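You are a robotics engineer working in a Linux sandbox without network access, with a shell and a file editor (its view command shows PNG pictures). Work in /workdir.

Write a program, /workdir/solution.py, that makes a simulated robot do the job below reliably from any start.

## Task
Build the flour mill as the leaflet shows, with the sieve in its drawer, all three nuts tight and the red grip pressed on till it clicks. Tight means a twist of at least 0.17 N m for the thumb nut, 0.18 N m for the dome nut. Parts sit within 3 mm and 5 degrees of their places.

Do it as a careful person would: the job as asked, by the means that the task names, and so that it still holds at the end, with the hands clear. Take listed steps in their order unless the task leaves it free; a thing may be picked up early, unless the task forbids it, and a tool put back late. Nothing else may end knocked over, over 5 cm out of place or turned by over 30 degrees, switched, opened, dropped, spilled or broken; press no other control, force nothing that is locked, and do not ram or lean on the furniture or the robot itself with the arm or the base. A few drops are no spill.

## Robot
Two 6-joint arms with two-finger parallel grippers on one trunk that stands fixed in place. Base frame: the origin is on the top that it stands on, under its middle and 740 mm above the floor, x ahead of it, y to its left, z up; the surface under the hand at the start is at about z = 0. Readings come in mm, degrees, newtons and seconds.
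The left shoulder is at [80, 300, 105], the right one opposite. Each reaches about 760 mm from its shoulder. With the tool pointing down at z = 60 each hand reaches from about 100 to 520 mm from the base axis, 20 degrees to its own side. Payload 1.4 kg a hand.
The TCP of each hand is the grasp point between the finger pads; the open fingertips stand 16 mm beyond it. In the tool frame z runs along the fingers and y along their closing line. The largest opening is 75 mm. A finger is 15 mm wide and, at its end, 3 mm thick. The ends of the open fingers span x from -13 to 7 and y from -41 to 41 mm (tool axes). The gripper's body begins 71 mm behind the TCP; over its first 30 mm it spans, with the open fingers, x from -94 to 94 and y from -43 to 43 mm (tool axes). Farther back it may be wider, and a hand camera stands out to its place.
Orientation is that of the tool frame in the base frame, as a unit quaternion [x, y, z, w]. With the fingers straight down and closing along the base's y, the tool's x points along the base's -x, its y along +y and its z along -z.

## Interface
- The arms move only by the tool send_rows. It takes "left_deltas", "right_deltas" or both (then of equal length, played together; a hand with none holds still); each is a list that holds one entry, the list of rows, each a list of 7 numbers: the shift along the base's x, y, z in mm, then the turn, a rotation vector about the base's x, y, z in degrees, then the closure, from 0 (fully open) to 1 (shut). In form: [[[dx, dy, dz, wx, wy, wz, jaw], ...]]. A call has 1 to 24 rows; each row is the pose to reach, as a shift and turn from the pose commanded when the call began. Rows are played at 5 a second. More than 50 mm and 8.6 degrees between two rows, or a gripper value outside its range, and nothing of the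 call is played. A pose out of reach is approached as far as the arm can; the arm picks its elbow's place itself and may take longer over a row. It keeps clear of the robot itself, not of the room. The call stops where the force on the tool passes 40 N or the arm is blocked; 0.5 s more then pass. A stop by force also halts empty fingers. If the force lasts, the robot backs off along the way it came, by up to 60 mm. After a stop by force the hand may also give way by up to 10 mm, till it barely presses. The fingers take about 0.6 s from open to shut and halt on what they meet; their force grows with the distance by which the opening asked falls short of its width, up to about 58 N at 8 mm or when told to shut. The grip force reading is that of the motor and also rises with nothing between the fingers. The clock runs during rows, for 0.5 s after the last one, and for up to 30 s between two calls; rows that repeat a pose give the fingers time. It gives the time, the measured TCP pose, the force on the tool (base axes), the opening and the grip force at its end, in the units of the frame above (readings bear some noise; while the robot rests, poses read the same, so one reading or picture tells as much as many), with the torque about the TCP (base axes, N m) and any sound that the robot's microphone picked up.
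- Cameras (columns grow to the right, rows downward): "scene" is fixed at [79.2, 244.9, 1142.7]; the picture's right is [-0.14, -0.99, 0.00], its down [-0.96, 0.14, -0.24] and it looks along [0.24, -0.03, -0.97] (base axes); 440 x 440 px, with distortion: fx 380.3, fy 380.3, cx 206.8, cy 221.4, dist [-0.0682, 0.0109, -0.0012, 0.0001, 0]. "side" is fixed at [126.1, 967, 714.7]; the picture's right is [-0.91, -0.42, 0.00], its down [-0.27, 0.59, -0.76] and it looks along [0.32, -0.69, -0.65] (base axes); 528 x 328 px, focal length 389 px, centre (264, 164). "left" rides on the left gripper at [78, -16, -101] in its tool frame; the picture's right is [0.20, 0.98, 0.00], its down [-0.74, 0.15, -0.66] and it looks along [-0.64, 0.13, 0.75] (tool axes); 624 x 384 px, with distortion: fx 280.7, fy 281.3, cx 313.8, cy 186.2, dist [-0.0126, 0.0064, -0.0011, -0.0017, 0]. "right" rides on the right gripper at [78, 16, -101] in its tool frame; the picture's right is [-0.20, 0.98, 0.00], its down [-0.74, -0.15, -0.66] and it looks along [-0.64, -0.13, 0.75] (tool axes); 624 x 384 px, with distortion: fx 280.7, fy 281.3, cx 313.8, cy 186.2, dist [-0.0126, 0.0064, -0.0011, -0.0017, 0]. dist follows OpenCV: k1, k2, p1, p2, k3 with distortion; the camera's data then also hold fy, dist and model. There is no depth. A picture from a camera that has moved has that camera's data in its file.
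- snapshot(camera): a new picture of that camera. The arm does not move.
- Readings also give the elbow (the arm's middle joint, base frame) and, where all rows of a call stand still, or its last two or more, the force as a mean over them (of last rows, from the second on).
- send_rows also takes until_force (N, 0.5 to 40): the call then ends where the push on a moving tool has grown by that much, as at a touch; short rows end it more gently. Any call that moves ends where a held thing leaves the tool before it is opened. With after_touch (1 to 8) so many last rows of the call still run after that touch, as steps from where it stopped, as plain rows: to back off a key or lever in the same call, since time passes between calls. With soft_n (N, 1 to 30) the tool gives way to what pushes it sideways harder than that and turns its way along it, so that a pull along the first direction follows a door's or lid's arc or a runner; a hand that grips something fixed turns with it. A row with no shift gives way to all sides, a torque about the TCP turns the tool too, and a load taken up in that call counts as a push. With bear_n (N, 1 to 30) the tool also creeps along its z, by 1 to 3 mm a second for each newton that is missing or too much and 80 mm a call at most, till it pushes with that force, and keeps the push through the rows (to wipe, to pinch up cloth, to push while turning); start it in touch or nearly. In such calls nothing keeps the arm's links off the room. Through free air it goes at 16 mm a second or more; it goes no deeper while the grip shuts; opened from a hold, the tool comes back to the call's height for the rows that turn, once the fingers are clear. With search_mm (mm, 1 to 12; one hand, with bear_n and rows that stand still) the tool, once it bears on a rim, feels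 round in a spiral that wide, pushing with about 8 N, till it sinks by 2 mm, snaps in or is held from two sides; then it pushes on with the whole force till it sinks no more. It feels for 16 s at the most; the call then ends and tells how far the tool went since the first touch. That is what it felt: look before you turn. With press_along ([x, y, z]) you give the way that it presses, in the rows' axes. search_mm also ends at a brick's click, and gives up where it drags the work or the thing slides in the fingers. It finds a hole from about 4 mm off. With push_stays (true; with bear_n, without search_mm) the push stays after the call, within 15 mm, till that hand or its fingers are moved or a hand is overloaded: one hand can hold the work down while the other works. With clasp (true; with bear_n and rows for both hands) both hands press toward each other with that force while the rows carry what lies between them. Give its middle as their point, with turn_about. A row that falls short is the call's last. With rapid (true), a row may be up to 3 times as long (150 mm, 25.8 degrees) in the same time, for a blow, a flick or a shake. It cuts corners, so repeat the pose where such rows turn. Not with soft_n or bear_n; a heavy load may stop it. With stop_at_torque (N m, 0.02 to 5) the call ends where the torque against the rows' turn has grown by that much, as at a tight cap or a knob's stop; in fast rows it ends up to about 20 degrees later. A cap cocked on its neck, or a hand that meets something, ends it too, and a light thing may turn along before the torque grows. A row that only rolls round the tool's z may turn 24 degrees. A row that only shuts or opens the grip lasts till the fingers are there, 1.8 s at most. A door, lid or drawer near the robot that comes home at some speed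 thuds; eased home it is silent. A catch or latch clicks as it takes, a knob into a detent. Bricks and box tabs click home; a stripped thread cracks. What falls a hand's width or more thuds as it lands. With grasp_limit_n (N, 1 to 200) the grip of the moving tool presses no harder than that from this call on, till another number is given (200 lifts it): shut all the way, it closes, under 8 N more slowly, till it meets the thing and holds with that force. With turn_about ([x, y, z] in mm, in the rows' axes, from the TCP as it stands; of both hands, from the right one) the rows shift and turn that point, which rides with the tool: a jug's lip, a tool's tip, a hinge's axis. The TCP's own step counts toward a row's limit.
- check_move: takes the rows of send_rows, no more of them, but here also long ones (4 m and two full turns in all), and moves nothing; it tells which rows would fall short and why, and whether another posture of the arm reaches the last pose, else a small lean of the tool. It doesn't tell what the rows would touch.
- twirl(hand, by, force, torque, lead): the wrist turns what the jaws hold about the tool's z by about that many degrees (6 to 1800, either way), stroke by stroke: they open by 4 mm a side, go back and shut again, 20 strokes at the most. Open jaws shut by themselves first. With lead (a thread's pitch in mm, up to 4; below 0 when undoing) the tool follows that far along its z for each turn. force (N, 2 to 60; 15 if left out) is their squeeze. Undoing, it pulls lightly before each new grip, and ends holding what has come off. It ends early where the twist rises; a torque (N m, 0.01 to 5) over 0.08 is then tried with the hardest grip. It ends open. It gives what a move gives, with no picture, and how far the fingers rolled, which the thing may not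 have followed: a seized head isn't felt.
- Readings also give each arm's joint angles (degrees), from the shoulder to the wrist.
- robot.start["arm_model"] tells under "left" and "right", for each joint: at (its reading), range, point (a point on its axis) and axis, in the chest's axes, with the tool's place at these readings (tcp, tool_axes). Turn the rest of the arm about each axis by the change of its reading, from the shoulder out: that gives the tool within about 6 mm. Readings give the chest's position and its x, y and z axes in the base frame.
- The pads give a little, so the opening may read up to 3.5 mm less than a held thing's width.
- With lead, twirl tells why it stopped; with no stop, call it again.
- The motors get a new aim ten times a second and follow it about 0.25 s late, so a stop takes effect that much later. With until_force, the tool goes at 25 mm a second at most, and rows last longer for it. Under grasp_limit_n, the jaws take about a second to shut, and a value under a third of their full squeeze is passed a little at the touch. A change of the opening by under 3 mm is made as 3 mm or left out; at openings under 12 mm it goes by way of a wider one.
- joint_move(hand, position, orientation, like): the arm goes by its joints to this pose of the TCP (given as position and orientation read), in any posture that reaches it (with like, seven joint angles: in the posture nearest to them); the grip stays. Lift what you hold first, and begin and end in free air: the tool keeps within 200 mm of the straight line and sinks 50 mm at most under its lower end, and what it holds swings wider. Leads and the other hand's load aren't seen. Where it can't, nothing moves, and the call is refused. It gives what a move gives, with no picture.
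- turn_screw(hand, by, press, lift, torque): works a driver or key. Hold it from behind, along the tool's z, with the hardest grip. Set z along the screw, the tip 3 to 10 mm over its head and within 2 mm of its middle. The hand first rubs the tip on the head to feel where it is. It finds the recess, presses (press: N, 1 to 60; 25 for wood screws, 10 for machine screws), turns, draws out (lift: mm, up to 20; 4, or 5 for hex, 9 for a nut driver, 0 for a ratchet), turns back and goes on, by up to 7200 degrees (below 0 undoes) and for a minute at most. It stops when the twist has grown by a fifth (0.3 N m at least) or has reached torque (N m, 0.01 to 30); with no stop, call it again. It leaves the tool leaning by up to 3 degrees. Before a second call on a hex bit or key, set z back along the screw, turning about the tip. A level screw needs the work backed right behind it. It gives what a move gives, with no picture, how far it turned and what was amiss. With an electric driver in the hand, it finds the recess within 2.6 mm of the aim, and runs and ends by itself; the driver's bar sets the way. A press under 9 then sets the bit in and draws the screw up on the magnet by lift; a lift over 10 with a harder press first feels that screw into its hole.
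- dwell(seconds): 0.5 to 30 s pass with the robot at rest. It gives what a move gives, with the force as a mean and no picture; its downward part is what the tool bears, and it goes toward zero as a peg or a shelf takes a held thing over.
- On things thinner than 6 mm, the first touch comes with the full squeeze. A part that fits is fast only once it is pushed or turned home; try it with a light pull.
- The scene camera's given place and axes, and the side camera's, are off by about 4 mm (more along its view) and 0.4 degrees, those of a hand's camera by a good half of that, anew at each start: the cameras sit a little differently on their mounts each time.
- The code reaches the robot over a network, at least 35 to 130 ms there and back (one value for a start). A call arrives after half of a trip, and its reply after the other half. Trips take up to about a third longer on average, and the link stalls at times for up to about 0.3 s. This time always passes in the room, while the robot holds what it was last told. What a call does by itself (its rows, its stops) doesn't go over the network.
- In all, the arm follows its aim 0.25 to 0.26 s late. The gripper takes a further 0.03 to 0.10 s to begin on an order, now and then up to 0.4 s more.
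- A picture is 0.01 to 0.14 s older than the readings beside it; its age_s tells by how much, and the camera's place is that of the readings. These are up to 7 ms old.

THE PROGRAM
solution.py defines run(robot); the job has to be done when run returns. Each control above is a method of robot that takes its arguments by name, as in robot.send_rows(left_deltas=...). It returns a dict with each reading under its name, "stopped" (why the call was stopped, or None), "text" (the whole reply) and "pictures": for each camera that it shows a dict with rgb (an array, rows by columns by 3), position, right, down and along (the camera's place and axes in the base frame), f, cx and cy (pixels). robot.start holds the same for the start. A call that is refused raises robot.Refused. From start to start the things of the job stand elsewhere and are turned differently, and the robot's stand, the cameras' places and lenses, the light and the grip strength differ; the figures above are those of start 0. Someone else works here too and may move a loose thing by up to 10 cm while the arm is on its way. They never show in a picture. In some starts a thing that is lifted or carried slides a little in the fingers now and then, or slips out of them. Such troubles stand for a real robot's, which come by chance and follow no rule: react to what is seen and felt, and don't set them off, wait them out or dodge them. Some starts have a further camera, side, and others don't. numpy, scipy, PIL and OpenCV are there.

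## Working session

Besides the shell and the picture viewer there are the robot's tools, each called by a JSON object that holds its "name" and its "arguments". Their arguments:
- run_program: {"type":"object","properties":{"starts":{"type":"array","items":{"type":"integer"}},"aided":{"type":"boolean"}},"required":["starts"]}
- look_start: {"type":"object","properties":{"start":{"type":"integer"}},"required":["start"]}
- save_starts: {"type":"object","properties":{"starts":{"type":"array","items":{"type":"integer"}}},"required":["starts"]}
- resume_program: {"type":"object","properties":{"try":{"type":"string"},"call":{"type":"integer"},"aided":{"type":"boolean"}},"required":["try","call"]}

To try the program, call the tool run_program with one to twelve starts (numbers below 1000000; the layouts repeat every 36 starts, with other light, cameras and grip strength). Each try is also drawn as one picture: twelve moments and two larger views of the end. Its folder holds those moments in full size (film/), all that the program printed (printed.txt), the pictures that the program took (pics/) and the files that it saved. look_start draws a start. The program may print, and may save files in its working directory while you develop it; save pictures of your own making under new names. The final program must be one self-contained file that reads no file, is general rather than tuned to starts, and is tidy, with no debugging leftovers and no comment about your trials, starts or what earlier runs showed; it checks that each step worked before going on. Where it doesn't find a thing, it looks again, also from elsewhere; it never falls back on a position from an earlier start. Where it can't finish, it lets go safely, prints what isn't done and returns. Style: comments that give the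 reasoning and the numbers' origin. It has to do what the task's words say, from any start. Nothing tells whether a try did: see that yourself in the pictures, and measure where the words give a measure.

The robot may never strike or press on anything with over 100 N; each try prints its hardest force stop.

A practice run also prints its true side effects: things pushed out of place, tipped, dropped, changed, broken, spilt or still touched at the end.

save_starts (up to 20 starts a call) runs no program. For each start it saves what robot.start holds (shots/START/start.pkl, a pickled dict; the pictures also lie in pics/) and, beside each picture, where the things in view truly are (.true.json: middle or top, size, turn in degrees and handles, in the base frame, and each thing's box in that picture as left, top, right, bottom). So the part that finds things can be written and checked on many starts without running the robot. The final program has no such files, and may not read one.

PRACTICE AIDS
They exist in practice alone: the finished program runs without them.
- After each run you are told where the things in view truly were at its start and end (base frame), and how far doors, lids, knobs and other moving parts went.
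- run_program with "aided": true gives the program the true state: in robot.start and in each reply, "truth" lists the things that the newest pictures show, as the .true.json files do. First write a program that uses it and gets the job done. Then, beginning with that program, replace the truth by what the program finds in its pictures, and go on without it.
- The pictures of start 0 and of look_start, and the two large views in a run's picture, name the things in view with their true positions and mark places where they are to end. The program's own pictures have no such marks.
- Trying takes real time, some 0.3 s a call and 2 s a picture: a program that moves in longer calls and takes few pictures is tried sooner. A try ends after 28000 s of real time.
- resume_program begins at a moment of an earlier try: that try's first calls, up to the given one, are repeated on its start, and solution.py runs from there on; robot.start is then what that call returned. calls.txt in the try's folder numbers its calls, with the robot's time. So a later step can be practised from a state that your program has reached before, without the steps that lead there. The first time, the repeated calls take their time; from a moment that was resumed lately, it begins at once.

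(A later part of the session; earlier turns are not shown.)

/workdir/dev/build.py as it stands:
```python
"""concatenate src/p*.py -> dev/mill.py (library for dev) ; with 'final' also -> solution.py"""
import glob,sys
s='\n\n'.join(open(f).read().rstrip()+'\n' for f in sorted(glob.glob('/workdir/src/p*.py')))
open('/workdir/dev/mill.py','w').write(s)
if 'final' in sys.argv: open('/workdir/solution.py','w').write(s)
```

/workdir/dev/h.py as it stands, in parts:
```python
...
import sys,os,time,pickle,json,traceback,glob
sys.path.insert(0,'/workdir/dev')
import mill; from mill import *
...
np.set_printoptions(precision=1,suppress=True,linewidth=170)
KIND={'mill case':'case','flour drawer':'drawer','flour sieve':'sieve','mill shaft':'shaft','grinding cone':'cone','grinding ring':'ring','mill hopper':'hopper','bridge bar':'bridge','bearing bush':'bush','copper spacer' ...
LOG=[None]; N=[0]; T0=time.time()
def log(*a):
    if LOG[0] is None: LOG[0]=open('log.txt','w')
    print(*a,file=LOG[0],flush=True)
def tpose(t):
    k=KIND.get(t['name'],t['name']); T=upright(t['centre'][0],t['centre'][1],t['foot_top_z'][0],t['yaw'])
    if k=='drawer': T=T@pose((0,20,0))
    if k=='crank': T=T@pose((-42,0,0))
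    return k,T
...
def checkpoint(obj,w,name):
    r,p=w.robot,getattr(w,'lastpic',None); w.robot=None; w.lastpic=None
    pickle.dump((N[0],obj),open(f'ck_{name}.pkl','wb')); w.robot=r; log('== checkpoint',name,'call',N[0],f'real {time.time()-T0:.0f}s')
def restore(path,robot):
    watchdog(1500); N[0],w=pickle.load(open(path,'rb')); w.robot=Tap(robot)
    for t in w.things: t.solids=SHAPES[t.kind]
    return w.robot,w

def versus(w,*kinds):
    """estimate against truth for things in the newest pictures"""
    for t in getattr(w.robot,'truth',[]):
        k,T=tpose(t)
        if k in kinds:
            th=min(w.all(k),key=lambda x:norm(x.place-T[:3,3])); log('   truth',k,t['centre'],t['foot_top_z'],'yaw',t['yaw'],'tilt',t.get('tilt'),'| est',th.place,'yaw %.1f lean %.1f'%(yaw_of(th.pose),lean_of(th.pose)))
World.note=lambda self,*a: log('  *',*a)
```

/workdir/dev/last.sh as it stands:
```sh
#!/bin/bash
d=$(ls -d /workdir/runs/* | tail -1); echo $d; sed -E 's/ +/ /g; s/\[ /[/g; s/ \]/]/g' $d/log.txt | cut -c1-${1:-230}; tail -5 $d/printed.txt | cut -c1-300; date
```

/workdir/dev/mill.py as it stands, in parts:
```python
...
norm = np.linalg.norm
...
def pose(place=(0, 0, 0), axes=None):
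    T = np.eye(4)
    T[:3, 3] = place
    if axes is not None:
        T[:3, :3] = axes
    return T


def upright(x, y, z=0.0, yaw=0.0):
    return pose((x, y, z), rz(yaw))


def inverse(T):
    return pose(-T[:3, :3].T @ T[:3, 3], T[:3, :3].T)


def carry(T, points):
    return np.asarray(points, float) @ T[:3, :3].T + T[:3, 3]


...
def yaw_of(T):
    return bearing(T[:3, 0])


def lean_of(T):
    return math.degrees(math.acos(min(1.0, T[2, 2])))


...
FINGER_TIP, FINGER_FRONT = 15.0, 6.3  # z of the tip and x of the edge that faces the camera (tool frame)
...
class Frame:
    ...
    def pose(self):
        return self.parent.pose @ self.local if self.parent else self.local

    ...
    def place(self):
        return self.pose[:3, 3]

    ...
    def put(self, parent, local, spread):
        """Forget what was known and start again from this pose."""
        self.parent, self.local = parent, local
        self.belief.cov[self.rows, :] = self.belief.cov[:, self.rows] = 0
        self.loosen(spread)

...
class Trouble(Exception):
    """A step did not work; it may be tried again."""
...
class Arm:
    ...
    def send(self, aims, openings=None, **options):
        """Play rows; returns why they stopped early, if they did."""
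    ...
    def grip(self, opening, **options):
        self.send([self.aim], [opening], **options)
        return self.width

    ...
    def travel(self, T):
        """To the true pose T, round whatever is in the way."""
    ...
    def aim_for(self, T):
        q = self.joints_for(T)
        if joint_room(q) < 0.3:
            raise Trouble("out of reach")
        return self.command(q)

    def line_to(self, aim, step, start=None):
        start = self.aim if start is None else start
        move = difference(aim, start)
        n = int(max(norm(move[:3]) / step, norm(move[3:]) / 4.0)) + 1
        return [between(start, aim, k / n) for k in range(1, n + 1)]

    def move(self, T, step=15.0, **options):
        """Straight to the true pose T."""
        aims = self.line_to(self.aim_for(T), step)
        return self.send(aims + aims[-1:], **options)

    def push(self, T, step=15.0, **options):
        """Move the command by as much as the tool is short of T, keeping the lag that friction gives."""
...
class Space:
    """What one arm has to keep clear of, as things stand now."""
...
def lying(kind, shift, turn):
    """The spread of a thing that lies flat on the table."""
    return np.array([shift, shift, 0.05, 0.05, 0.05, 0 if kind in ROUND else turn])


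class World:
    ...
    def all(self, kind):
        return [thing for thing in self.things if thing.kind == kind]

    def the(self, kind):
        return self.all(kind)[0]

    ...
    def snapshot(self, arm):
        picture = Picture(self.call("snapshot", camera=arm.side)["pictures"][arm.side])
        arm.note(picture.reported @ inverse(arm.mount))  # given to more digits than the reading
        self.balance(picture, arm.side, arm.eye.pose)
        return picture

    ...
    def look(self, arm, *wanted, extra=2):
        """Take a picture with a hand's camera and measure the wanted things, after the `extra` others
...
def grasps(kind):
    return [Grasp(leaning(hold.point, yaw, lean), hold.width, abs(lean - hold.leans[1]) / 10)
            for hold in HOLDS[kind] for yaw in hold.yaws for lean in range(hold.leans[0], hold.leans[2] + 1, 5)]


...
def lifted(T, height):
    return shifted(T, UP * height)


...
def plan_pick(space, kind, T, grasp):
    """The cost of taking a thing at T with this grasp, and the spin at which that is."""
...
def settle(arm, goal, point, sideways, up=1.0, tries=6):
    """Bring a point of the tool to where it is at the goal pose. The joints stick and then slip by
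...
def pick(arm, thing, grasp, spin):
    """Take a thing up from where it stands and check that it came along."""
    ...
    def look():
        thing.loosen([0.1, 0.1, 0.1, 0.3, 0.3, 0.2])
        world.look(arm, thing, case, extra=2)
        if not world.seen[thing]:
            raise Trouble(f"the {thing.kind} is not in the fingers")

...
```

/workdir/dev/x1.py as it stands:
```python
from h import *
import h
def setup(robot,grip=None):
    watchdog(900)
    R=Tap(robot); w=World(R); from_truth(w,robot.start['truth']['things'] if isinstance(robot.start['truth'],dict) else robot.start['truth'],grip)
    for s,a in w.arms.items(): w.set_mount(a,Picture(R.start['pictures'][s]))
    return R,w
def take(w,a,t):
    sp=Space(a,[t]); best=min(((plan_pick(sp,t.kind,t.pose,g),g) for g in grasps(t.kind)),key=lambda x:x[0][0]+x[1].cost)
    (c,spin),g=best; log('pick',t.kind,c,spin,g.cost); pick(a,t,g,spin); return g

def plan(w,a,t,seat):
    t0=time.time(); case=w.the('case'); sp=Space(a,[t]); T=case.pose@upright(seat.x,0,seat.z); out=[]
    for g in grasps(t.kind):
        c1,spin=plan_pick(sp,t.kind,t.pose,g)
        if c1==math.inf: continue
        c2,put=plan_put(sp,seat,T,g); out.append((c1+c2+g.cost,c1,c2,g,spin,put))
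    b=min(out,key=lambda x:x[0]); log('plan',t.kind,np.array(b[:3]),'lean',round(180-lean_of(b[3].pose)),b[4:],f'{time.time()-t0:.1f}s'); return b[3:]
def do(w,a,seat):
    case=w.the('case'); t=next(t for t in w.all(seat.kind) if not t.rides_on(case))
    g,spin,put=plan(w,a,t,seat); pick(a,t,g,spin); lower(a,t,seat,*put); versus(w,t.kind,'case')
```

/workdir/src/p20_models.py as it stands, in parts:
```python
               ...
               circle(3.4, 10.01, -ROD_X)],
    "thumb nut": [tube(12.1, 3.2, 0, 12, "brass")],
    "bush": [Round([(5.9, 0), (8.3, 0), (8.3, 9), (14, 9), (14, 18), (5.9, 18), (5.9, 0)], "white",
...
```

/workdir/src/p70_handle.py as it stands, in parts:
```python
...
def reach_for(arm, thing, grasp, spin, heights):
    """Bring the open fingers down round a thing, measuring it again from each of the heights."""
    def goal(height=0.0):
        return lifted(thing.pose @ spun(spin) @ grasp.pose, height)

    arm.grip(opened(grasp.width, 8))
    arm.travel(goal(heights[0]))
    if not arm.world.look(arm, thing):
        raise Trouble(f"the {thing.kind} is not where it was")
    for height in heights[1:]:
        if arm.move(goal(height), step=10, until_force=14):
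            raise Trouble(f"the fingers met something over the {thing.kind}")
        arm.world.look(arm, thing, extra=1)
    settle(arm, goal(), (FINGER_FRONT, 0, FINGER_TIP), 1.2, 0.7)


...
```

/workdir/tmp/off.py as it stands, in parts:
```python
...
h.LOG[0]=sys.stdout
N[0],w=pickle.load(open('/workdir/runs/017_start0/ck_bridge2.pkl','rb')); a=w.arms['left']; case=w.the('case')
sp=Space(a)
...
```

```bash
cd /workdir; export PYTHONPATH=$PYTHONPATH:/workdir/tmp:/workdir/dev:/workdir/src OMP_NUM_THREADS=1
cat > solution.py <<'E'
import sys; sys.path.insert(0,'/workdir/dev')
from x1 import *
def run(robot):
    R,w=restore('/workdir/runs/017_start0/ck_bridge2.pkl',robot); a=w.arms['left']; case=w.the('case')
    for t in w.things:
        if t.parent is case: t.put(case,upright(round(t.local[0,3]/56)*56,0,{'pillar':74}.get(t.kind,t.local[2,3]),yaw_of(t.local)),np.zeros(6))
    t=w.the('thumb nut'); g=[g for g in grasps(t.kind) if g.cost==0][0]
    c,spin=plan_pick(Space(a,[t]),t.kind,t.pose,g); pick(a,t,g,spin)
    G=[inverse(t.local)]
    goal=lambda z,sp: case.pose@upright(56,0,z,sp)@G[0]
    off=lambda: log('   off',carry(inverse(case.pose@upright(56,0,0)),t.place),'lean %.1f'%lean_of(t.pose))
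    a.travel(goal(186,110)); w.look(a,t,case); G[0]=inverse(t.local); a.push(goal(175,110)); w.look(a,t,case); G[0]=inverse(t.local)
    settle(a,goal(172.5,110),t.local[:3,3],.5,1.5); off()
    a.send(a.line_to(lifted(a.aim,-12),1.5)); off(); w.look(a,t,case); off(); versus(w,'thumb nut')
    a.send(a.line_to(lifted(a.aim,-8),1.5)); off(); w.look(a,t,case); off(); versus(w,'thumb nut')
    checkpoint(w,w,'on')
    z=t.place[2]-8
    for n in range(4):
        a.send([a.aim_for(goal(z,s)) for s in range(105,-11,-5)]); off(); w.look(a,t,case); off(); versus(w,'thumb nut')
        zt=carry(a.pose,inverse(G[0])[:3,3])[2]
        a.move(goal(zt,-10)); a.grip(32); R.snapshot(camera='left'); versus(w,'thumb nut')
        a.send([a.aim_for(goal(zt,s)) for s in range(-5,111,5)]); a.grip(0); z=zt-8
E
```

```text
(no output)
```

{"name": "resume_program", "arguments": {"try": "017_start0", "call": 282, "aided": true}}

```text
start 0: the program crashed; ended at 394 s after 9 calls; force stops 0; side effects: none; picture: runs/018_start0/film.png
truly, at the start (base frame, mm): mill case middle [398.0, 226.0, 85.0], turned -91.0 degrees; flour drawer middle [185.0, 432.0, 24.0], turned 13.0 degrees; flour sieve middle [353.0, 386.0, 10.0], turned 175.0 degrees; mill shaft middle [480.0, 94.0, 72.0], turned -89.0 degrees; grinding cone middle [227.0, 244.0, 13.0], turned 120.0 degrees; grinding ring middle [264.0, 83.0, 14.0], turned 20.0 degrees; mill hopper middle [476.0, -16.0, 23.0], turned -91.0 degrees; pillar middle [368.0, 91.0, 41.0], turned -89.0 degrees; pillar middle [424.0, 93.0, 41.0], turned -89.0 degrees; bridge bar middle [390.0, 584.0, 5.0], turned 3.0 degrees; bearing bush middle [154.0, 114.0, 9.0], turned 124.0 degrees; copper spacer middle [450.0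, -101.0, 5.0], turned -49.0 degrees; crank middle [607.0, 546.0, 12.0], turned 104.0 degrees; thumb nut middle [309.0, 2.0, 6.0], turned -82.0 degrees; thumb nut middle [372.0, -57.0, 6.0], turned -23.0 degrees; dome nut middle [208.0, -104.0, 12.0], turned -16.0 degrees
truly, at the end (base frame, mm): mill case middle [377.0, 239.0, 85.0], turned -52.0 degrees; flour drawer middle [185.0, 432.0, 24.0], turned 13.0 degrees; flour sieve middle [345.0, 395.0, 10.0], turned 172.0 degrees; mill shaft middle [377.0, 239.0, 132.0], turned -65.0 degrees; grinding cone middle [376.0, 239.0, 100.0], turned 111.0 degrees; grinding ring middle [377.0, 239.0, 88.0], turned 115.0 degrees; mill hopper middle [378.0, 239.0, 117.0], turned -81.0 degrees; pillar middle [411.0, 194.0, 110.0], turned -79.0 degrees; bridge bar middle [377.0, 238.0, 151.0], turned -52.0 degrees; bearing bush middle [154.0, 114.0, 9.0], turned 124.0 degrees; copper spacer middle [450.0, -101.0, 5.0], turned -49.0 degrees; crank middle [607.0, 546.0, 12.0], turned 104.0 degrees; thumb nut middle [244.0, -53.0, 6.0], turned -78.0 degrees; thumb nut middle [372.0, -57.0, 6.0], turned -23.0 degrees; dome nut middle [208.0, -104.0, 12.0], turned -16.0 degrees; crank grip middle [213.0, 3.0, 19.0], turned -154.0 degrees
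Traceback (most recent call last):
  File "solution.py", line 8, in run
    c,spin=plan_pick(Space(a,[t]),t.kind,t.pose,g); pick(a,t,g,spin)
                                                    ~~~~^^^^^^^^^^^^
  File "/workdir/dev/mill.py", line 1363, in pick
    shut_on(arm, thing, grasp, spin)
    ~~~~~~~^^^^^^^^^^^^^^^^^^^^^^^^^
  File "/workdir/dev/mill.py", line 1353, in shut_on
    raise Trouble(f"the fingers closed on {width:.0f} mm, which is not the {thing.kind}")
mill.Trouble: the fingers closed on 0 mm, which is not the thumb nut
```

```bash
/workdir/dev/last.sh 260
```

```text
/workdir/runs/018_start0
283 t=383 l 1 d [0. 0. 0. 0. 0. 0.] j0.47 got [0.9 0.2 -0.1] [0.1 0.4 0.] z 230.5 w 40.0 0.0 F [-0.5 -0.3 -0.8] M [0.0, 0.0, 0.0] 
284 t=387 l 18 d [-74.5 -245.5 -145.7 2.2 4.4 0.3] j0.47 got [-74.9 -244.7 -142.4] [2.2 4.2 0.5] z 88.1 w 40.0 0.0 F [1. -0.1 0.7] M [0.03, 0.03, -0.01] 
285 look 0.9s rack n223 e0.81 f0.40 s11 d2.4 | thumb nut n100 e0.75 f0.58 s12 d2.8 | thumb nut n75 e0.70 f0.36 s8 d1.6
286 t=390 l 5 d [0.1 0.5 -38.2 -0.2 0.1 -0.1] j0.47 {'until_force': 14} got [0.9 0. -39.6] [-0.3 -0. 0.] z 48.5 w 40.0 0.0 F [-0.8 0.2 1.8] M [0.04, 0.07, 0.02] 
287 look 1.0s rack n170 e0.74 f0.29 s5 d1.1 | thumb nut BAD n116 e0.04 f-0.00 s0 d0.1
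288 t=392 l 3 d [-0.3 0.3 -19.5 0.2 -0.1 0.] j0.47 {'until_force': 14} got [-0.1 -0.7 -19.] [-0. -0.1 0.] z 29.5 w 40.0 0.0 F [-0.7 -0.8 0.7] M [-0.02, 0.05, -0.01] 
289 look 0.9s rack n167 e0.68 f0.27 s1 d0.4 | thumb nut BAD n125 e0.05 f-0.01 s0 d0.1
290 t=393 l 2 d [-1.2 0.1 -5.5 0. 0. 0.] j0.47 got [-1.9 0.5 -5.7] [0.2 0.1 -0.1] z 23.8 w 39.9 0.0 F [0.3 2.1 2.4] M [-0.05, 0.03, -0.06] 
291 t=394 l 1 d [0. 0. 0. 0. 0. 0.] j1.00 got [0.7 -0.9 0.2] [-0.3 -0.1 -0.] z 24.0 w 0.0 44.5 F [0.2 -0. 1.4] M [0.03, 0.01, -0.01] 
    shut_on(arm, thing, grasp, spin)
    ~~~~~~~^^^^^^^^^^^^^^^^^^^^^^^^^
  File "/workdir/dev/mill.py", line 1353, in shut_on
    raise Trouble(f"the fingers closed on {width:.0f} mm, which is not the {thing.kind}")
mill.Trouble: the fingers closed on 0 mm, which is not the thumb nut
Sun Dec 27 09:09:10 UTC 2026
```

```bash
cd /workdir; export PYTHONPATH=$PYTHONPATH:/workdir/tmp:/workdir/dev:/workdir/src OMP_NUM_THREADS=1
python - <<'E'
p='src/p70_handle.py'; s=open(p).read()
old=s[s.index("    arm.travel(goal(heights[0]))"):s.index("    settle(arm, goal(), (FINGER_FRONT")]
s=s.replace(old,'''    arm.travel(goal(heights[0]))
    for n, height in enumerate(heights):
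        if n and arm.move(goal(height), step=10, until_force=14):
            raise Trouble(f"the fingers met something over the {thing.kind}")
        if not arm.world.look(arm, thing, extra=1 if n else 2):
            raise Trouble(f"the {thing.kind} is not where it was")
''')
open(p,'w').write(s)
s=open('dev/h.py').read()
s=s.replace("'copper spacer':'spacer'}","'copper spacer':'spacer','crank grip':'grip'}")
s+='''
def refind(w,t):
    """dev: take the thing's place from the truth"""
    w.robot.snapshot(camera='scene'); L=[tpose(x) for x in w.robot.truth]; others=[o for o in w.all(t.kind) if o is not t]
    L=[T for k,T in L if k==t.kind and all(norm(o.place-T[:3,3])>10 for o in others)]
    t.put(None,L[0],lying(t.kind,2,2)); t.known=True; log('refound',t.kind,t.place)
def fetch(w,a,t,g):
    for i in range(2):
        c,spin=plan_pick(Space(a,[t]),t.kind,t.pose,g)
        try: return pick(a,t,g,spin)
        except Trouble as e: log('TROUBLE',e); a.move(lifted(a.pose,60)); refind(w,t)
    raise Trouble('fetch')
'''
open('dev/h.py','w').write(s)
s=open('solution.py').read()
s=s.replace("    c,spin=plan_pick(Space(a,[t]),t.kind,t.pose,g); pick(a,t,g,spin)\n","    gr=w.the('grip'); gr.put(None,upright(213,3),lying('grip',2,0)); gr.known=True\n    fetch(w,a,t,g)\n")
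open('solution.py','w').write(s)
E
python dev/build.py
```

```text
(no output)
```

{"name": "resume_program", "arguments": {"try": "017_start0", "call": 282, "aided": true}}

```text
start 0: the program crashed; ended at 407 s after 21 calls; force stops 0; side effects: ml nut0 is still touched; picture: runs/019_start0/film.png
truly, at the start (base frame, mm): mill case middle [398.0, 226.0, 85.0], turned -91.0 degrees; flour drawer middle [185.0, 432.0, 24.0], turned 13.0 degrees; flour sieve middle [353.0, 386.0, 10.0], turned 175.0 degrees; mill shaft middle [480.0, 94.0, 72.0], turned -89.0 degrees; grinding cone middle [227.0, 244.0, 13.0], turned 120.0 degrees; grinding ring middle [264.0, 83.0, 14.0], turned 20.0 degrees; mill hopper middle [476.0, -16.0, 23.0], turned -91.0 degrees; pillar middle [368.0, 91.0, 41.0], turned -89.0 degrees; pillar middle [424.0, 93.0, 41.0], turned -89.0 degrees; bridge bar middle [390.0, 584.0, 5.0], turned 3.0 degrees; bearing bush middle [154.0, 114.0, 9.0], turned 124.0 degrees; copper spacer middle [450.0, -101.0, 5.0], turned -49.0 degrees; crank middle [607.0, 546.0, 12.0], turned 104.0 degrees; thumb nut middle [309.0, 2.0, 6.0], turned -82.0 degrees; thumb nut middle [372.0, -57.0, 6.0], turned -23.0 degrees; dome nut middle [208.0, -104.0, 12.0], turned -16.0 degrees
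truly, at the end (base frame, mm): mill case middle [377.0, 239.0, 85.0], turned -52.0 degrees; flour drawer middle [185.0, 432.0, 24.0], turned 13.0 degrees; flour sieve middle [345.0, 395.0, 10.0], turned 172.0 degrees; mill shaft middle [377.0, 239.0, 132.0], turned -65.0 degrees; grinding cone middle [376.0, 239.0, 100.0], turned 111.0 degrees; grinding ring middle [377.0, 239.0, 88.0], turned 115.0 degrees; mill hopper middle [378.0, 239.0, 117.0], turned -81.0 degrees; pillar middle [342.0, 283.0, 110.0], turned -84.0 degrees; bridge bar middle [377.0, 238.0, 151.0], turned -52.0 degrees; bearing bush middle [154.0, 114.0, 9.0], turned 124.0 degrees; copper spacer middle [450.0, -101.0, 5.0], turned -49.0 degrees; crank middle [607.0, 546.0, 12.0], turned 104.0 degrees; thumb nut middle [242.0, -48.0, 34.0], turned -78.0 degrees; thumb nut middle [372.0, -57.0, 6.0], turned -23.0 degrees; dome nut middle [208.0, -104.0, 12.0], turned -16.0 degrees; crank grip middle [213.0, 3.0, 19.0], turned -154.0 degrees
Traceback (most recent call last):
  File "solution.py", line 13, in run
    a.travel(goal(186,110)); w.look(a,t,case); G[0]=inverse(t.local); a.push(goal(175,110)); w.look(a,t,case); G[0]=inverse(t.local)
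    ~~~~~~~~^^^^^^^^^^^^^^^
  File "/workdir/dev/mill.py", line 910, in travel
    raise Trouble("out of reach")
mill.Trouble: out of reach
```

```bash
/workdir/dev/last.sh 260
```

```text
/workdir/runs/019_start0
283 t=382 l 1 d [0. 0. 0. 0. 0. 0.] j0.47 got [0.9 0.1 -0.1] [0.1 0.4 0.] z 230.5 w 40.0 0.0 F [-0.6 -0.4 -1.] M [0.0, 0.0, 0.0] 
284 t=387 l 18 d [-74.5 -245.5 -145.7 2.2 4.4 0.3] j0.47 got [-74.9 -244.9 -142.4] [1.9 4.4 0.9] z 88.1 w 40.0 0.0 F [1.1 -0.1 0.7] M [0.03, 0.03, -0.02] 
285 look 1.6s rack n220 e0.81 f0.20 s11 d2.3 | thumb nut n100 e0.77 f0.56 s13 d2.9 | thumb nut n75 e0.73 f0.37 s8 d1.6
286 t=390 l 5 d [0.1 0.6 -38.3 -0.2 0.1 -0.] j0.47 {'until_force': 14} got [0.6 -0.1 -39.1] [-0. -0.3 -0.4] z 49.0 w 40.0 0.0 F [-0.4 -0.3 0.8] M [0.0, 0.04, 0.01] 
287 look 1.0s rack n170 e0.73 f0.29 s5 d1.0 | thumb nut BAD n116 e0.04 f-0.00 s0 d0.2
TROUBLE the thumb nut is not where it was
288 t=392 l 6 d [1.1 0.7 62.4 -0.2 -0.3 0.2] j0.47 got [0.4 1.5 55.4] [0.3 0.4 0.] z 104.4 w 40.0 0.0 F [-0.5 -1.2 -0.6] M [-0.05, 0.02, -0.01] 
refound thumb nut [244. -53. 0.]
290 t=393 l 1 d [0. 0. 0. 0. 0. 0.] j0.47 got [0. 0. 0.] [0.1 -0.1 0.] z 104.4 w 40.0 0.1 F [0.2 -0.7 -0.4] M [-0.01, 0.03, 0.0] 
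291 t=395 l 7 d [-68.2 -55.1 -23.9 0.2 0.3 -11.2] j0.47 got [-66.7 -56. -18.3] [-0.5 0.1 -11.2] z 86.1 w 40.0 0.1 F [-0.2 0.3 0.3] M [0.03, -0.03, 0.01] 
292 look 1.4s thumb nut n102 e0.76 f0.55 s5 d2.9 | thumb nut n72 e0.70 f0.43 s1 d1.0 | spacer n58 e0.63 f0.29 s1 d0.5
293 t=398 l 5 d [-0.8 -1.4 -37.9 -0. -0. -0.1] j0.47 {'until_force': 14} got [-0.6 -0.8 -38.4] [0.1 0.1 0.] z 47.7 w 40.0 0.1 F [0.7 0.7 1.] M [0.03, 0.01, -0.02] 
294 look 1.0s grip n124 e0.57 f0.76 s1 d0.3 | thumb nut n97 e0.64 f0.48 s1 d0.6
295 t=400 l 3 d [0.2 0.6 -19. -0.1 0. 0.1] j0.47 {'until_force': 14} got [-0.8 0.5 -18.1] [-0. -0.1 -0.1] z 29.6 w 40.0 0.2 F [-0.2 0.6 0.8] M [0.04, -0.01, -0.01] 
296 look 1.3s grip n216 e0.58 f0.71 s13 d2.2 | thumb nut n45 e0.60 f0.31 s2 d0.4
297 t=402 l 2 d [-1. -0.5 -4. 0. 0. 0.] j0.47 got [-0.2 -1.2 -3.5] [0. 0. 0.] z 26.1 w 40.0 0.1 F [0.1 -0.2 0.2] M [-0.03, 0.02, 0.0] 
298 t=403 l 2 d [-1. 0.8 -0.8 0. 0. 0.] j0.47 got [-0.3 1.1 -1.3] [0.1 0.1 -0.] z 24.8 w 40.0 0.1 F [-0.1 0.7 2.1] M [0.02, -0.02, -0.02] 
299 t=404 l 1 d [0. 0. 0. 0. 0. 0.] j1.00 got [0.1 0. 0.1] [0.1 -0.1 0.] z 24.9 w 23.6 58.4 F [0.5 -0.8 0.4] M [0.0, 0.01, 0.02] 
300 look 0.9s 
301 t=406 l 5 d [2.2 0.6 31.5 -0. -0.1 -0.1] j1.00 got [-0.6 1.9 25.4] [0.6 0.4 -0.] z 50.3 w 23.6 57.9 F [-0.2 -0.2 -1.9] M [-0.05, 0.01, 0.0] 
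302 look 1.2s thumb nut n101 e0.72 f0.26 s8 d2.0
303 t=407 l 2 d [-0.5 2.2 4.4 0.7 0.4 -0.] j1.00 got [-0.5 2.9 3.] [0.7 0.3 0.] z 53.3 w 23.6 57.9 F [0.5 0.6 -0.6] M [-0.05, 0.0, 0.03] 
    a.travel(goal(186,110)); w.look(a,t,case); G[0]=inverse(t.local); a.push(goal(175,110)); w.look(a,t,case); G[0]=inverse(t.local)
    ~~~~~~~~^^^^^^^^^^^^^^^
  File "/workdir/dev/mill.py", line 910, in travel
    raise Trouble("out of reach")
mill.Trouble: out of reach
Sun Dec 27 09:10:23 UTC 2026
```

```bash
cd /workdir; sed -i 's/,110)/,95)/g; s/range(105,-11,-5)/range(90,-11,-5)/; s/range(-5,111,5)/range(-5,96,5)/' solution.py; sed -i 's/^    fetch(w,a,t,g)/    fetch(w,a,t,g); checkpoint(w,w,"held")/' solution.py
```

```text
(no output)
```

{"name": "resume_program", "arguments": {"try": "017_start0", "call": 282, "aided": true}}

```text
start 0: the program ran to its end; ended at 480 s after 61 calls; force stops 0; side effects: ml nut0 is still touched; picture: runs/020_start0/film.png
truly, at the start (base frame, mm): mill case middle [398.0, 226.0, 85.0], turned -91.0 degrees; flour drawer middle [185.0, 432.0, 24.0], turned 13.0 degrees; flour sieve middle [353.0, 386.0, 10.0], turned 175.0 degrees; mill shaft middle [480.0, 94.0, 72.0], turned -89.0 degrees; grinding cone middle [227.0, 244.0, 13.0], turned 120.0 degrees; grinding ring middle [264.0, 83.0, 14.0], turned 20.0 degrees; mill hopper middle [476.0, -16.0, 23.0], turned -91.0 degrees; pillar middle [368.0, 91.0, 41.0], turned -89.0 degrees; pillar middle [424.0, 93.0, 41.0], turned -89.0 degrees; bridge bar middle [390.0, 584.0, 5.0], turned 3.0 degrees; bearing bush middle [154.0, 114.0, 9.0], turned 124.0 degrees; copper spacer middle [450.0, -101.0, 5.0], turned -49.0 degrees; crank middle [607.0, 546.0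, 12.0], turned 104.0 degrees; thumb nut middle [309.0, 2.0, 6.0], turned -82.0 degrees; thumb nut middle [372.0, -57.0, 6.0], turned -23.0 degrees; dome nut middle [208.0, -104.0, 12.0], turned -16.0 degrees
truly, at the end (base frame, mm): mill case middle [377.0, 239.0, 85.0], turned -52.0 degrees; flour drawer middle [185.0, 432.0, 24.0], turned 13.0 degrees; flour sieve middle [345.0, 395.0, 10.0], turned 172.0 degrees; mill shaft middle [377.0, 239.0, 132.0], turned -65.0 degrees; grinding cone middle [376.0, 239.0, 100.0], turned 111.0 degrees; grinding ring middle [377.0, 239.0, 88.0], turned 115.0 degrees; mill hopper middle [378.0, 239.0, 117.0], turned -81.0 degrees; pillar middle [342.0, 283.0, 110.0], turned -84.0 degrees; bridge bar middle [377.0, 238.0, 151.0], turned -52.0 degrees; bearing bush middle [154.0, 114.0, 9.0], turned 124.0 degrees; copper spacer middle [450.0, -101.0, 5.0], turned -49.0 degrees; crank middle [607.0, 546.0, 12.0], turned 104.0 degrees; thumb nut middle [411.0, 194.0, 167.0], turned -27.0 degrees; thumb nut middle [372.0, -57.0, 6.0], turned -23.0 degrees; dome nut middle [208.0, -104.0, 12.0], turned -16.0 degrees; crank grip middle [213.0, 3.0, 19.0], turned -154.0 degrees
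```

```bash
/workdir/dev/last.sh 260 | sed -n '/checkpoint held/,$p'
```

```text
== checkpoint held call 304 real 20s
305 t=414 l 24 d [185.2 238.3 149.5 -4.9 2.8 107.3] j1.00 got [185.5 235.4 151.9] [-5.2 2.2 107.3] z 207.4 w 23.6 57.5 F [1.1 -1.2 1.] M [-0.09, 0.02, -0.02] 
306 t=415 l 3 d [-6. 3.7 -2.8 1.9 2.1 -2.1] j1.00 got [-5.5 3.4 -2.9] [1.9 2.3 -1.8] z 204.5 w 23.6 58.3 F [-0.9 1.3 -1.6] M [-0.06, 0.04, 0.0] 
307 look 1.4s case n155 e0.59 f0.65 s4 d0.6 | bridge n344 e0.63 f0.60 s9 d1.2 | hopper n208 e0.68 f0.56 s22 d0.8 | thumb nut n103 e0.83 f0.77 s12 d1.8
308 t=417 l 2 d [0.9 1.4 -9.9 0.8 -0.6 -0.3] j1.00 got [0.6 1.7 -12.] [0.9 0. -0.4] z 192.5 w 23.6 58.2 F [2.5 -1.8 1.8] M [-0.02, -0.01, 0.0] 
309 look 1.5s case n176 e0.63 f0.69 s2 d0.7 | bridge n364 e0.57 f0.67 s3 d0.3 | hopper n221 e0.63 f0.58 s29 d0.9 | thumb nut n93 e0.84 f0.77 s6 d1.6
310 t=418 l 2 d [0.5 -0.2 -0.3 -0. 0. -0.] j1.00 got [0.1 0.2 -0.2] [0. 0. 0.] z 192.3 w 23.6 58.0 F [-0.4 0.1 -0.6] M [0.01, 0.0, 0.0] 
311 t=420 l 2 d [0.7 -0.5 -0.5 -0. 0. -0.] j1.00 got [0.6 -0.6 0.2] [-0.1 -0. -0.] z 192.5 w 23.6 57.9 F [0.1 -0.2 -0.4] M [-0.04, 0.04, 0.0] 
 off [0.1 -0.2 173.2] lean 0.8
312 t=422 l 8 d [0. 0. -12. 0. 0. 0.] j1.00 got [-0.4 0.4 -10.2] [0. 0. -0.1] z 182.3 w 23.6 58.3 F [2.5 -2.4 3.8] M [-0.07, 0.11, 0.01] 
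 off [-0.4 -0.1 163.] lean 0.8
313 look 1.5s case n229 e0.62 f0.68 s2 d0.2 | bridge n342 e0.61 f0.70 s2 d0.1 | hopper n233 e0.65 f0.54 s29 d0.9 | thumb nut n92 e0.81 f0.75 s3 d1.0
 off [-0.3 -0.1 162.3] lean 0.8
 truth thumb nut [411.0, 194.0, 168.0] [162.0, 174.0] yaw 27.0 tilt 0 | est [410.5 194.6 162.3] yaw 42.5 lean 0.8
 truth thumb nut [372.0, -57.0, 6.0] [0.0, 12.0] yaw -23.0 tilt 0 | est [371.8 -57.4 0.] yaw -23.0 lean 0.0
314 t=424 l 6 d [0. 0. -8. 0. 0. 0.] j1.00 got [-0.4 0.5 -0.3] [-0.3 -0.9 -0.5] z 182.0 w 23.6 58.2 F [2.2 -1.4 5.5] M [0.19, 0.37, 0.01] 
 off [-0.6 -0.1 162.3] lean 0.6
315 look 1.6s case n229 e0.62 f0.68 s3 d0.3 | bridge n342 e0.59 f0.67 s2 d0.2 | hopper n235 e0.67 f0.53 s20 d0.7 | thumb nut n92 e0.81 f0.75 s4 d1.0
 off [-0.3 0.2 161.9] lean 0.6
 truth thumb nut [411.0, 194.0, 168.0] [162.0, 174.0] yaw 27.0 tilt 0 | est [410.8 194.8 161.9] yaw 41.8 lean 0.6
 truth thumb nut [372.0, -57.0, 6.0] [0.0, 12.0] yaw -23.0 tilt 0 | est [371.8 -57.4 0.] yaw -23.0 lean 0.0
== checkpoint on call 315 real 40s
316 t=430 l 21 d [-6. 9.4 -0.7 4. -2.6 -104.8] j1.00 got [-4.3 8.1 0.2] [5.1 -4. -103.3] z 182.2 w 23.6 57.7 F [-5.3 2.2 0.9] M [-0.23, 0.23, 0.0] 
 off [2. -1. 161.3] lean 0.7
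317 look 1.6s bridge n225 e0.66 f0.51 s5 d1.2 | thumb nut WIDE n33 e0.84 f0.50 s0 d1.2
 off [2.6 -0.1 161.8] lean 0.8
 truth thumb nut [411.0, 194.0, 168.0] [162.0, 174.0] yaw -76.0 tilt 0 | est [412.4 192.3 161.8] yaw -61.1 lean 0.8
 truth thumb nut [372.0, -57.0, 6.0] [0.0, 12.0] yaw -23.0 tilt 0 | est [371.8 -57.4 0.] yaw -23.0 lean 0.0
318 t=432 l 2 d [-0.9 0.7 7.4 -0. 0.1 -0.3] j1.00 got [0. 0.5 0.6] [0.4 0.5 -1.3] z 182.8 w 23.6 57.7 F [1.6 -0.6 1.7] M [0.02, -0.09, -0.07] 
319 t=433 l 1 d [0. 0. 0. 0. 0. 0.] j0.57 got [0. 1. -0.2] [0. 0.1 0.1] z 182.6 w 31.7 0.1 F [-1. -0.4 -0.5] M [0.02, -0.02, -0.03] 
 truth thumb nut [411.0, 194.0, 168.0] [162.0, 174.0] yaw -77.0 tilt 0 | est [412.1 193.2 162.4] yaw -62.5 lean 0.7
 truth thumb nut [372.0, -57.0, 6.0] [0.0, 12.0] yaw -23.0 tilt 0 | est [371.8 -57.4 0.] yaw -23.0 lean 0.0
321 t=438 l 21 d [4.7 -11.1 -1.1 -3.9 2.6 105.1] j0.57 got [4. -10.4 -2.2] [-4.6 3.3 105.2] z 180.4 w 31.7 0.1 F [-4.6 3.1 -2.7] M [-0.06, 0.02, -0.07] 
322 t=439 l 1 d [0. 0. 0. 0. 0. 0.] j1.00 got [0.3 -0.3 0.4] [0.3 -0.3 -0.] z 180.8 w 23.6 58.3 F [1.1 0.5 0.5] M [-0.09, 0.04, -0.02] 
323 t=444 l 21 d [-4.4 11.2 -6.5 3.9 -2.7 -105.] j1.00 got [-3.7 10. 0.7] [4.7 -4.2 -104.3] z 181.5 w 23.4 57.7 F [-2.9 1.5 0.6] M [-0.14, 0.08, 0.04] 
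 off [2.9 0.1 160.9] lean 0.8
324 look 1.3s bridge n231 e0.72 f0.52 s11 d1.2 | thumb nut n30 e0.81 f0.39 s2 d0.2
 off [3.4 -0.1 161.4] lean 1.2
 truth thumb nut [411.0, 194.0, 167.0] [161.0, 173.0] yaw -180.0 tilt 0 | est [412.8 191.7 161.4] yaw -61.6 lean 1.2
 truth thumb nut [372.0, -57.0, 6.0] [0.0, 12.0] yaw -23.0 tilt 0 | est [371.8 -57.4 0.] yaw -23.0 lean 0.0
325 t=445 l 2 d [0.1 0.5 6.7 0.5 0.3 -0.2] j1.00 got [0.1 -0.1 0.3] [0.6 0.7 -0.7] z 181.8 w 23.4 57.6 F [-1.2 -0.5 -0.6] M [0.06, -0.3, 0.04] 
326 t=446 l 1 d [0. 0. 0. 0. 0. 0.] j0.57 got [-0.4 0.4 -0.1] [-0. 0.1 -0.] z 181.7 w 32.5 0.0 F [-1.6 -0.2 -1.1] M [-0.05, -0.05, 0.02] 
 truth thumb nut [411.0, 194.0, 167.0] [161.0, 173.0] yaw 180.0 tilt 0 | est [412.2 191.8 162.] yaw -62.3 lean 0.4
 truth thumb nut [372.0, -57.0, 6.0] [0.0, 12.0] yaw -23.0 tilt 0 | est [371.8 -57.4 0.] yaw -23.0 lean 0.0
328 t=451 l 21 d [3.6 -11.1 -1. -3.7 2.2 105.1] j0.57 got [2.3 -8.9 -1.4] [-4. 3.4 104.7] z 180.3 w 32.5 0.1 F [-1. 1. -1.1] M [-0.02, 0.0, -0.05] 
329 t=452 l 1 d [0. 0. 0. 0. 0. 0.] j1.00 got [1.8 -1.3 0.2] [-0.4 -0. 0.1] z 180.5 w 23.2 58.0 F [-2.7 1.6 -0.8] M [0.01, 0.01, -0.03] 
330 t=457 l 21 d [-3.9 10.8 -6.9 3.7 -2.6 -104.9] j1.00 got [-3.5 10.6 0.7] [4.9 -4.3 -104.2] z 181.2 w 22.9 57.8 F [3.2 0.5 6.4] M [0.06, 0.03, 0.1] 
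 off [2.9 0.7 161.4] lean 0.9
331 look 1.0s bridge n230 e0.74 f0.59 s11 d1.4 | thumb nut WIDE n31 e0.83 f0.43 s0 d0.8
 off [2.7 0.1 161.7] lean 1.4
 truth thumb nut [411.0, 194.0, 167.0] [161.0, 173.0] yaw 80.0 tilt 0 | est [412.6 192.4 161.7] yaw -61.7 lean 1.4
 truth thumb nut [372.0, -57.0, 6.0] [0.0, 12.0] yaw -23.0 tilt 0 | est [371.8 -57.4 0.] yaw -23.0 lean 0.0
332 t=459 l 2 d [0.5 0.3 7.6 0.4 0.2 -0.2] j1.00 got [0. -0.4 0.1] [0.4 0.8 -0.8] z 181.3 w 22.9 57.8 F [-1. -0.1 0.4] M [0.04, -0.14, 0.02] 
333 t=460 l 1 d [0. 0. 0. 0. 0. 0.] j0.57 got [-0.2 0.1 -0.3] [-0.1 0.2 0.1] z 181.0 w 31.9 0.0 F [-2.7 -0.3 -1.7] M [-0.01, 0.01, -0.02] 
 truth thumb nut [411.0, 194.0, 167.0] [161.0, 173.0] yaw 80.0 tilt 0 | est [412.2 192.5 162.1] yaw -62.4 lean 0.4
 truth thumb nut [372.0, -57.0, 6.0] [0.0, 12.0] yaw -23.0 tilt 0 | est [371.8 -57.4 0.] yaw -23.0 lean 0.0
335 t=465 l 21 d [3.5 -10.8 -0.9 -3.6 1.9 105.1] j0.57 got [1.9 -9. -3.2] [-3.8 2.7 104.8] z 177.8 w 31.9 0.1 F [-1.5 1.3 -1.5] M [-0.06, 0.01, -0.05] 
336 t=466 l 1 d [0. 0. 0. 0. 0. 0.] j1.00 got [1.6 -1.4 0.6] [-0.5 -0.1 0.2] z 178.4 w 22.9 57.7 F [-1.4 1.7 -0.5] M [-0.04, -0.05, 0.02] 
337 t=471 l 21 d [-4. 10.7 -7.4 3.6 -2.3 -104.9] j1.00 got [-3.5 11.4 0.5] [4.8 -4.1 -104.4] z 178.9 w 22.9 58.4 F [-3.5 0.5 -0.3] M [0.04, 0.13, 0.09] 
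 off [1.9 1. 160.2] lean 1.2
338 look 1.3s bridge n224 e0.75 f0.50 s10 d1.5 | thumb nut WIDE n32 e0.84 f0.38 s0 d1.7
 off [3.1 0.1 161.4] lean 1.7
 truth thumb nut [411.0, 194.0, 167.0] [161.0, 173.0] yaw -26.0 tilt 0 | est [412.9 192.1 161.4] yaw -61.9 lean 1.7
 truth thumb nut [372.0, -57.0, 6.0] [0.0, 12.0] yaw -23.0 tilt 0 | est [371.8 -57.4 0.] yaw -23.0 lean 0.0
339 t=472 l 2 d [0.6 0.5 6.3 0.4 0.3 -0.1] j1.00 got [0. -0.8 0.4] [0.6 0.8 -0.5] z 179.3 w 22.9 58.0 F [-2.5 -0.4 -0.1] M [-0.01, -0.3, 0.04] 
340 t=473 l 1 d [0. 0. 0. 0. 0. 0.] j0.57 got [-0.2 0.3 0.] [-0. 0.1 -0.1] z 179.3 w 31.9 0.0 F [-1.1 -0.3 -0.5] M [-0.08, -0.04, -0.05] 
 truth thumb nut [411.0, 194.0, 167.0] [161.0, 173.0] yaw -27.0 tilt 0 | est [412.3 192. 162.] yaw -62.5 lean 0.6
 truth thumb nut [372.0, -57.0, 6.0] [0.0, 12.0] yaw -23.0 tilt 0 | est [371.8 -57.4 0.] yaw -23.0 lean 0.0
342 t=478 l 21 d [3.4 -10.8 -0.7 -3.5 1.6 105.1] j0.57 got [3.3 -9.5 -2.3] [-3.4 2.5 105.2] z 177.0 w 31.9 0.0 F [-3. 1.6 -2.3] M [-0.02, -0.04, -0.05] 
343 t=480 l 1 d [0. 0. 0. 0. 0. 0.] j1.00 got [1. -1. 0.4] [-0.3 -0.3 0.] z 177.4 w 23.0 58.2 F [-0.2 0.1 -0.4] M [-0.02, 0.03, -0.02] 
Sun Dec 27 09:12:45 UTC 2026
```

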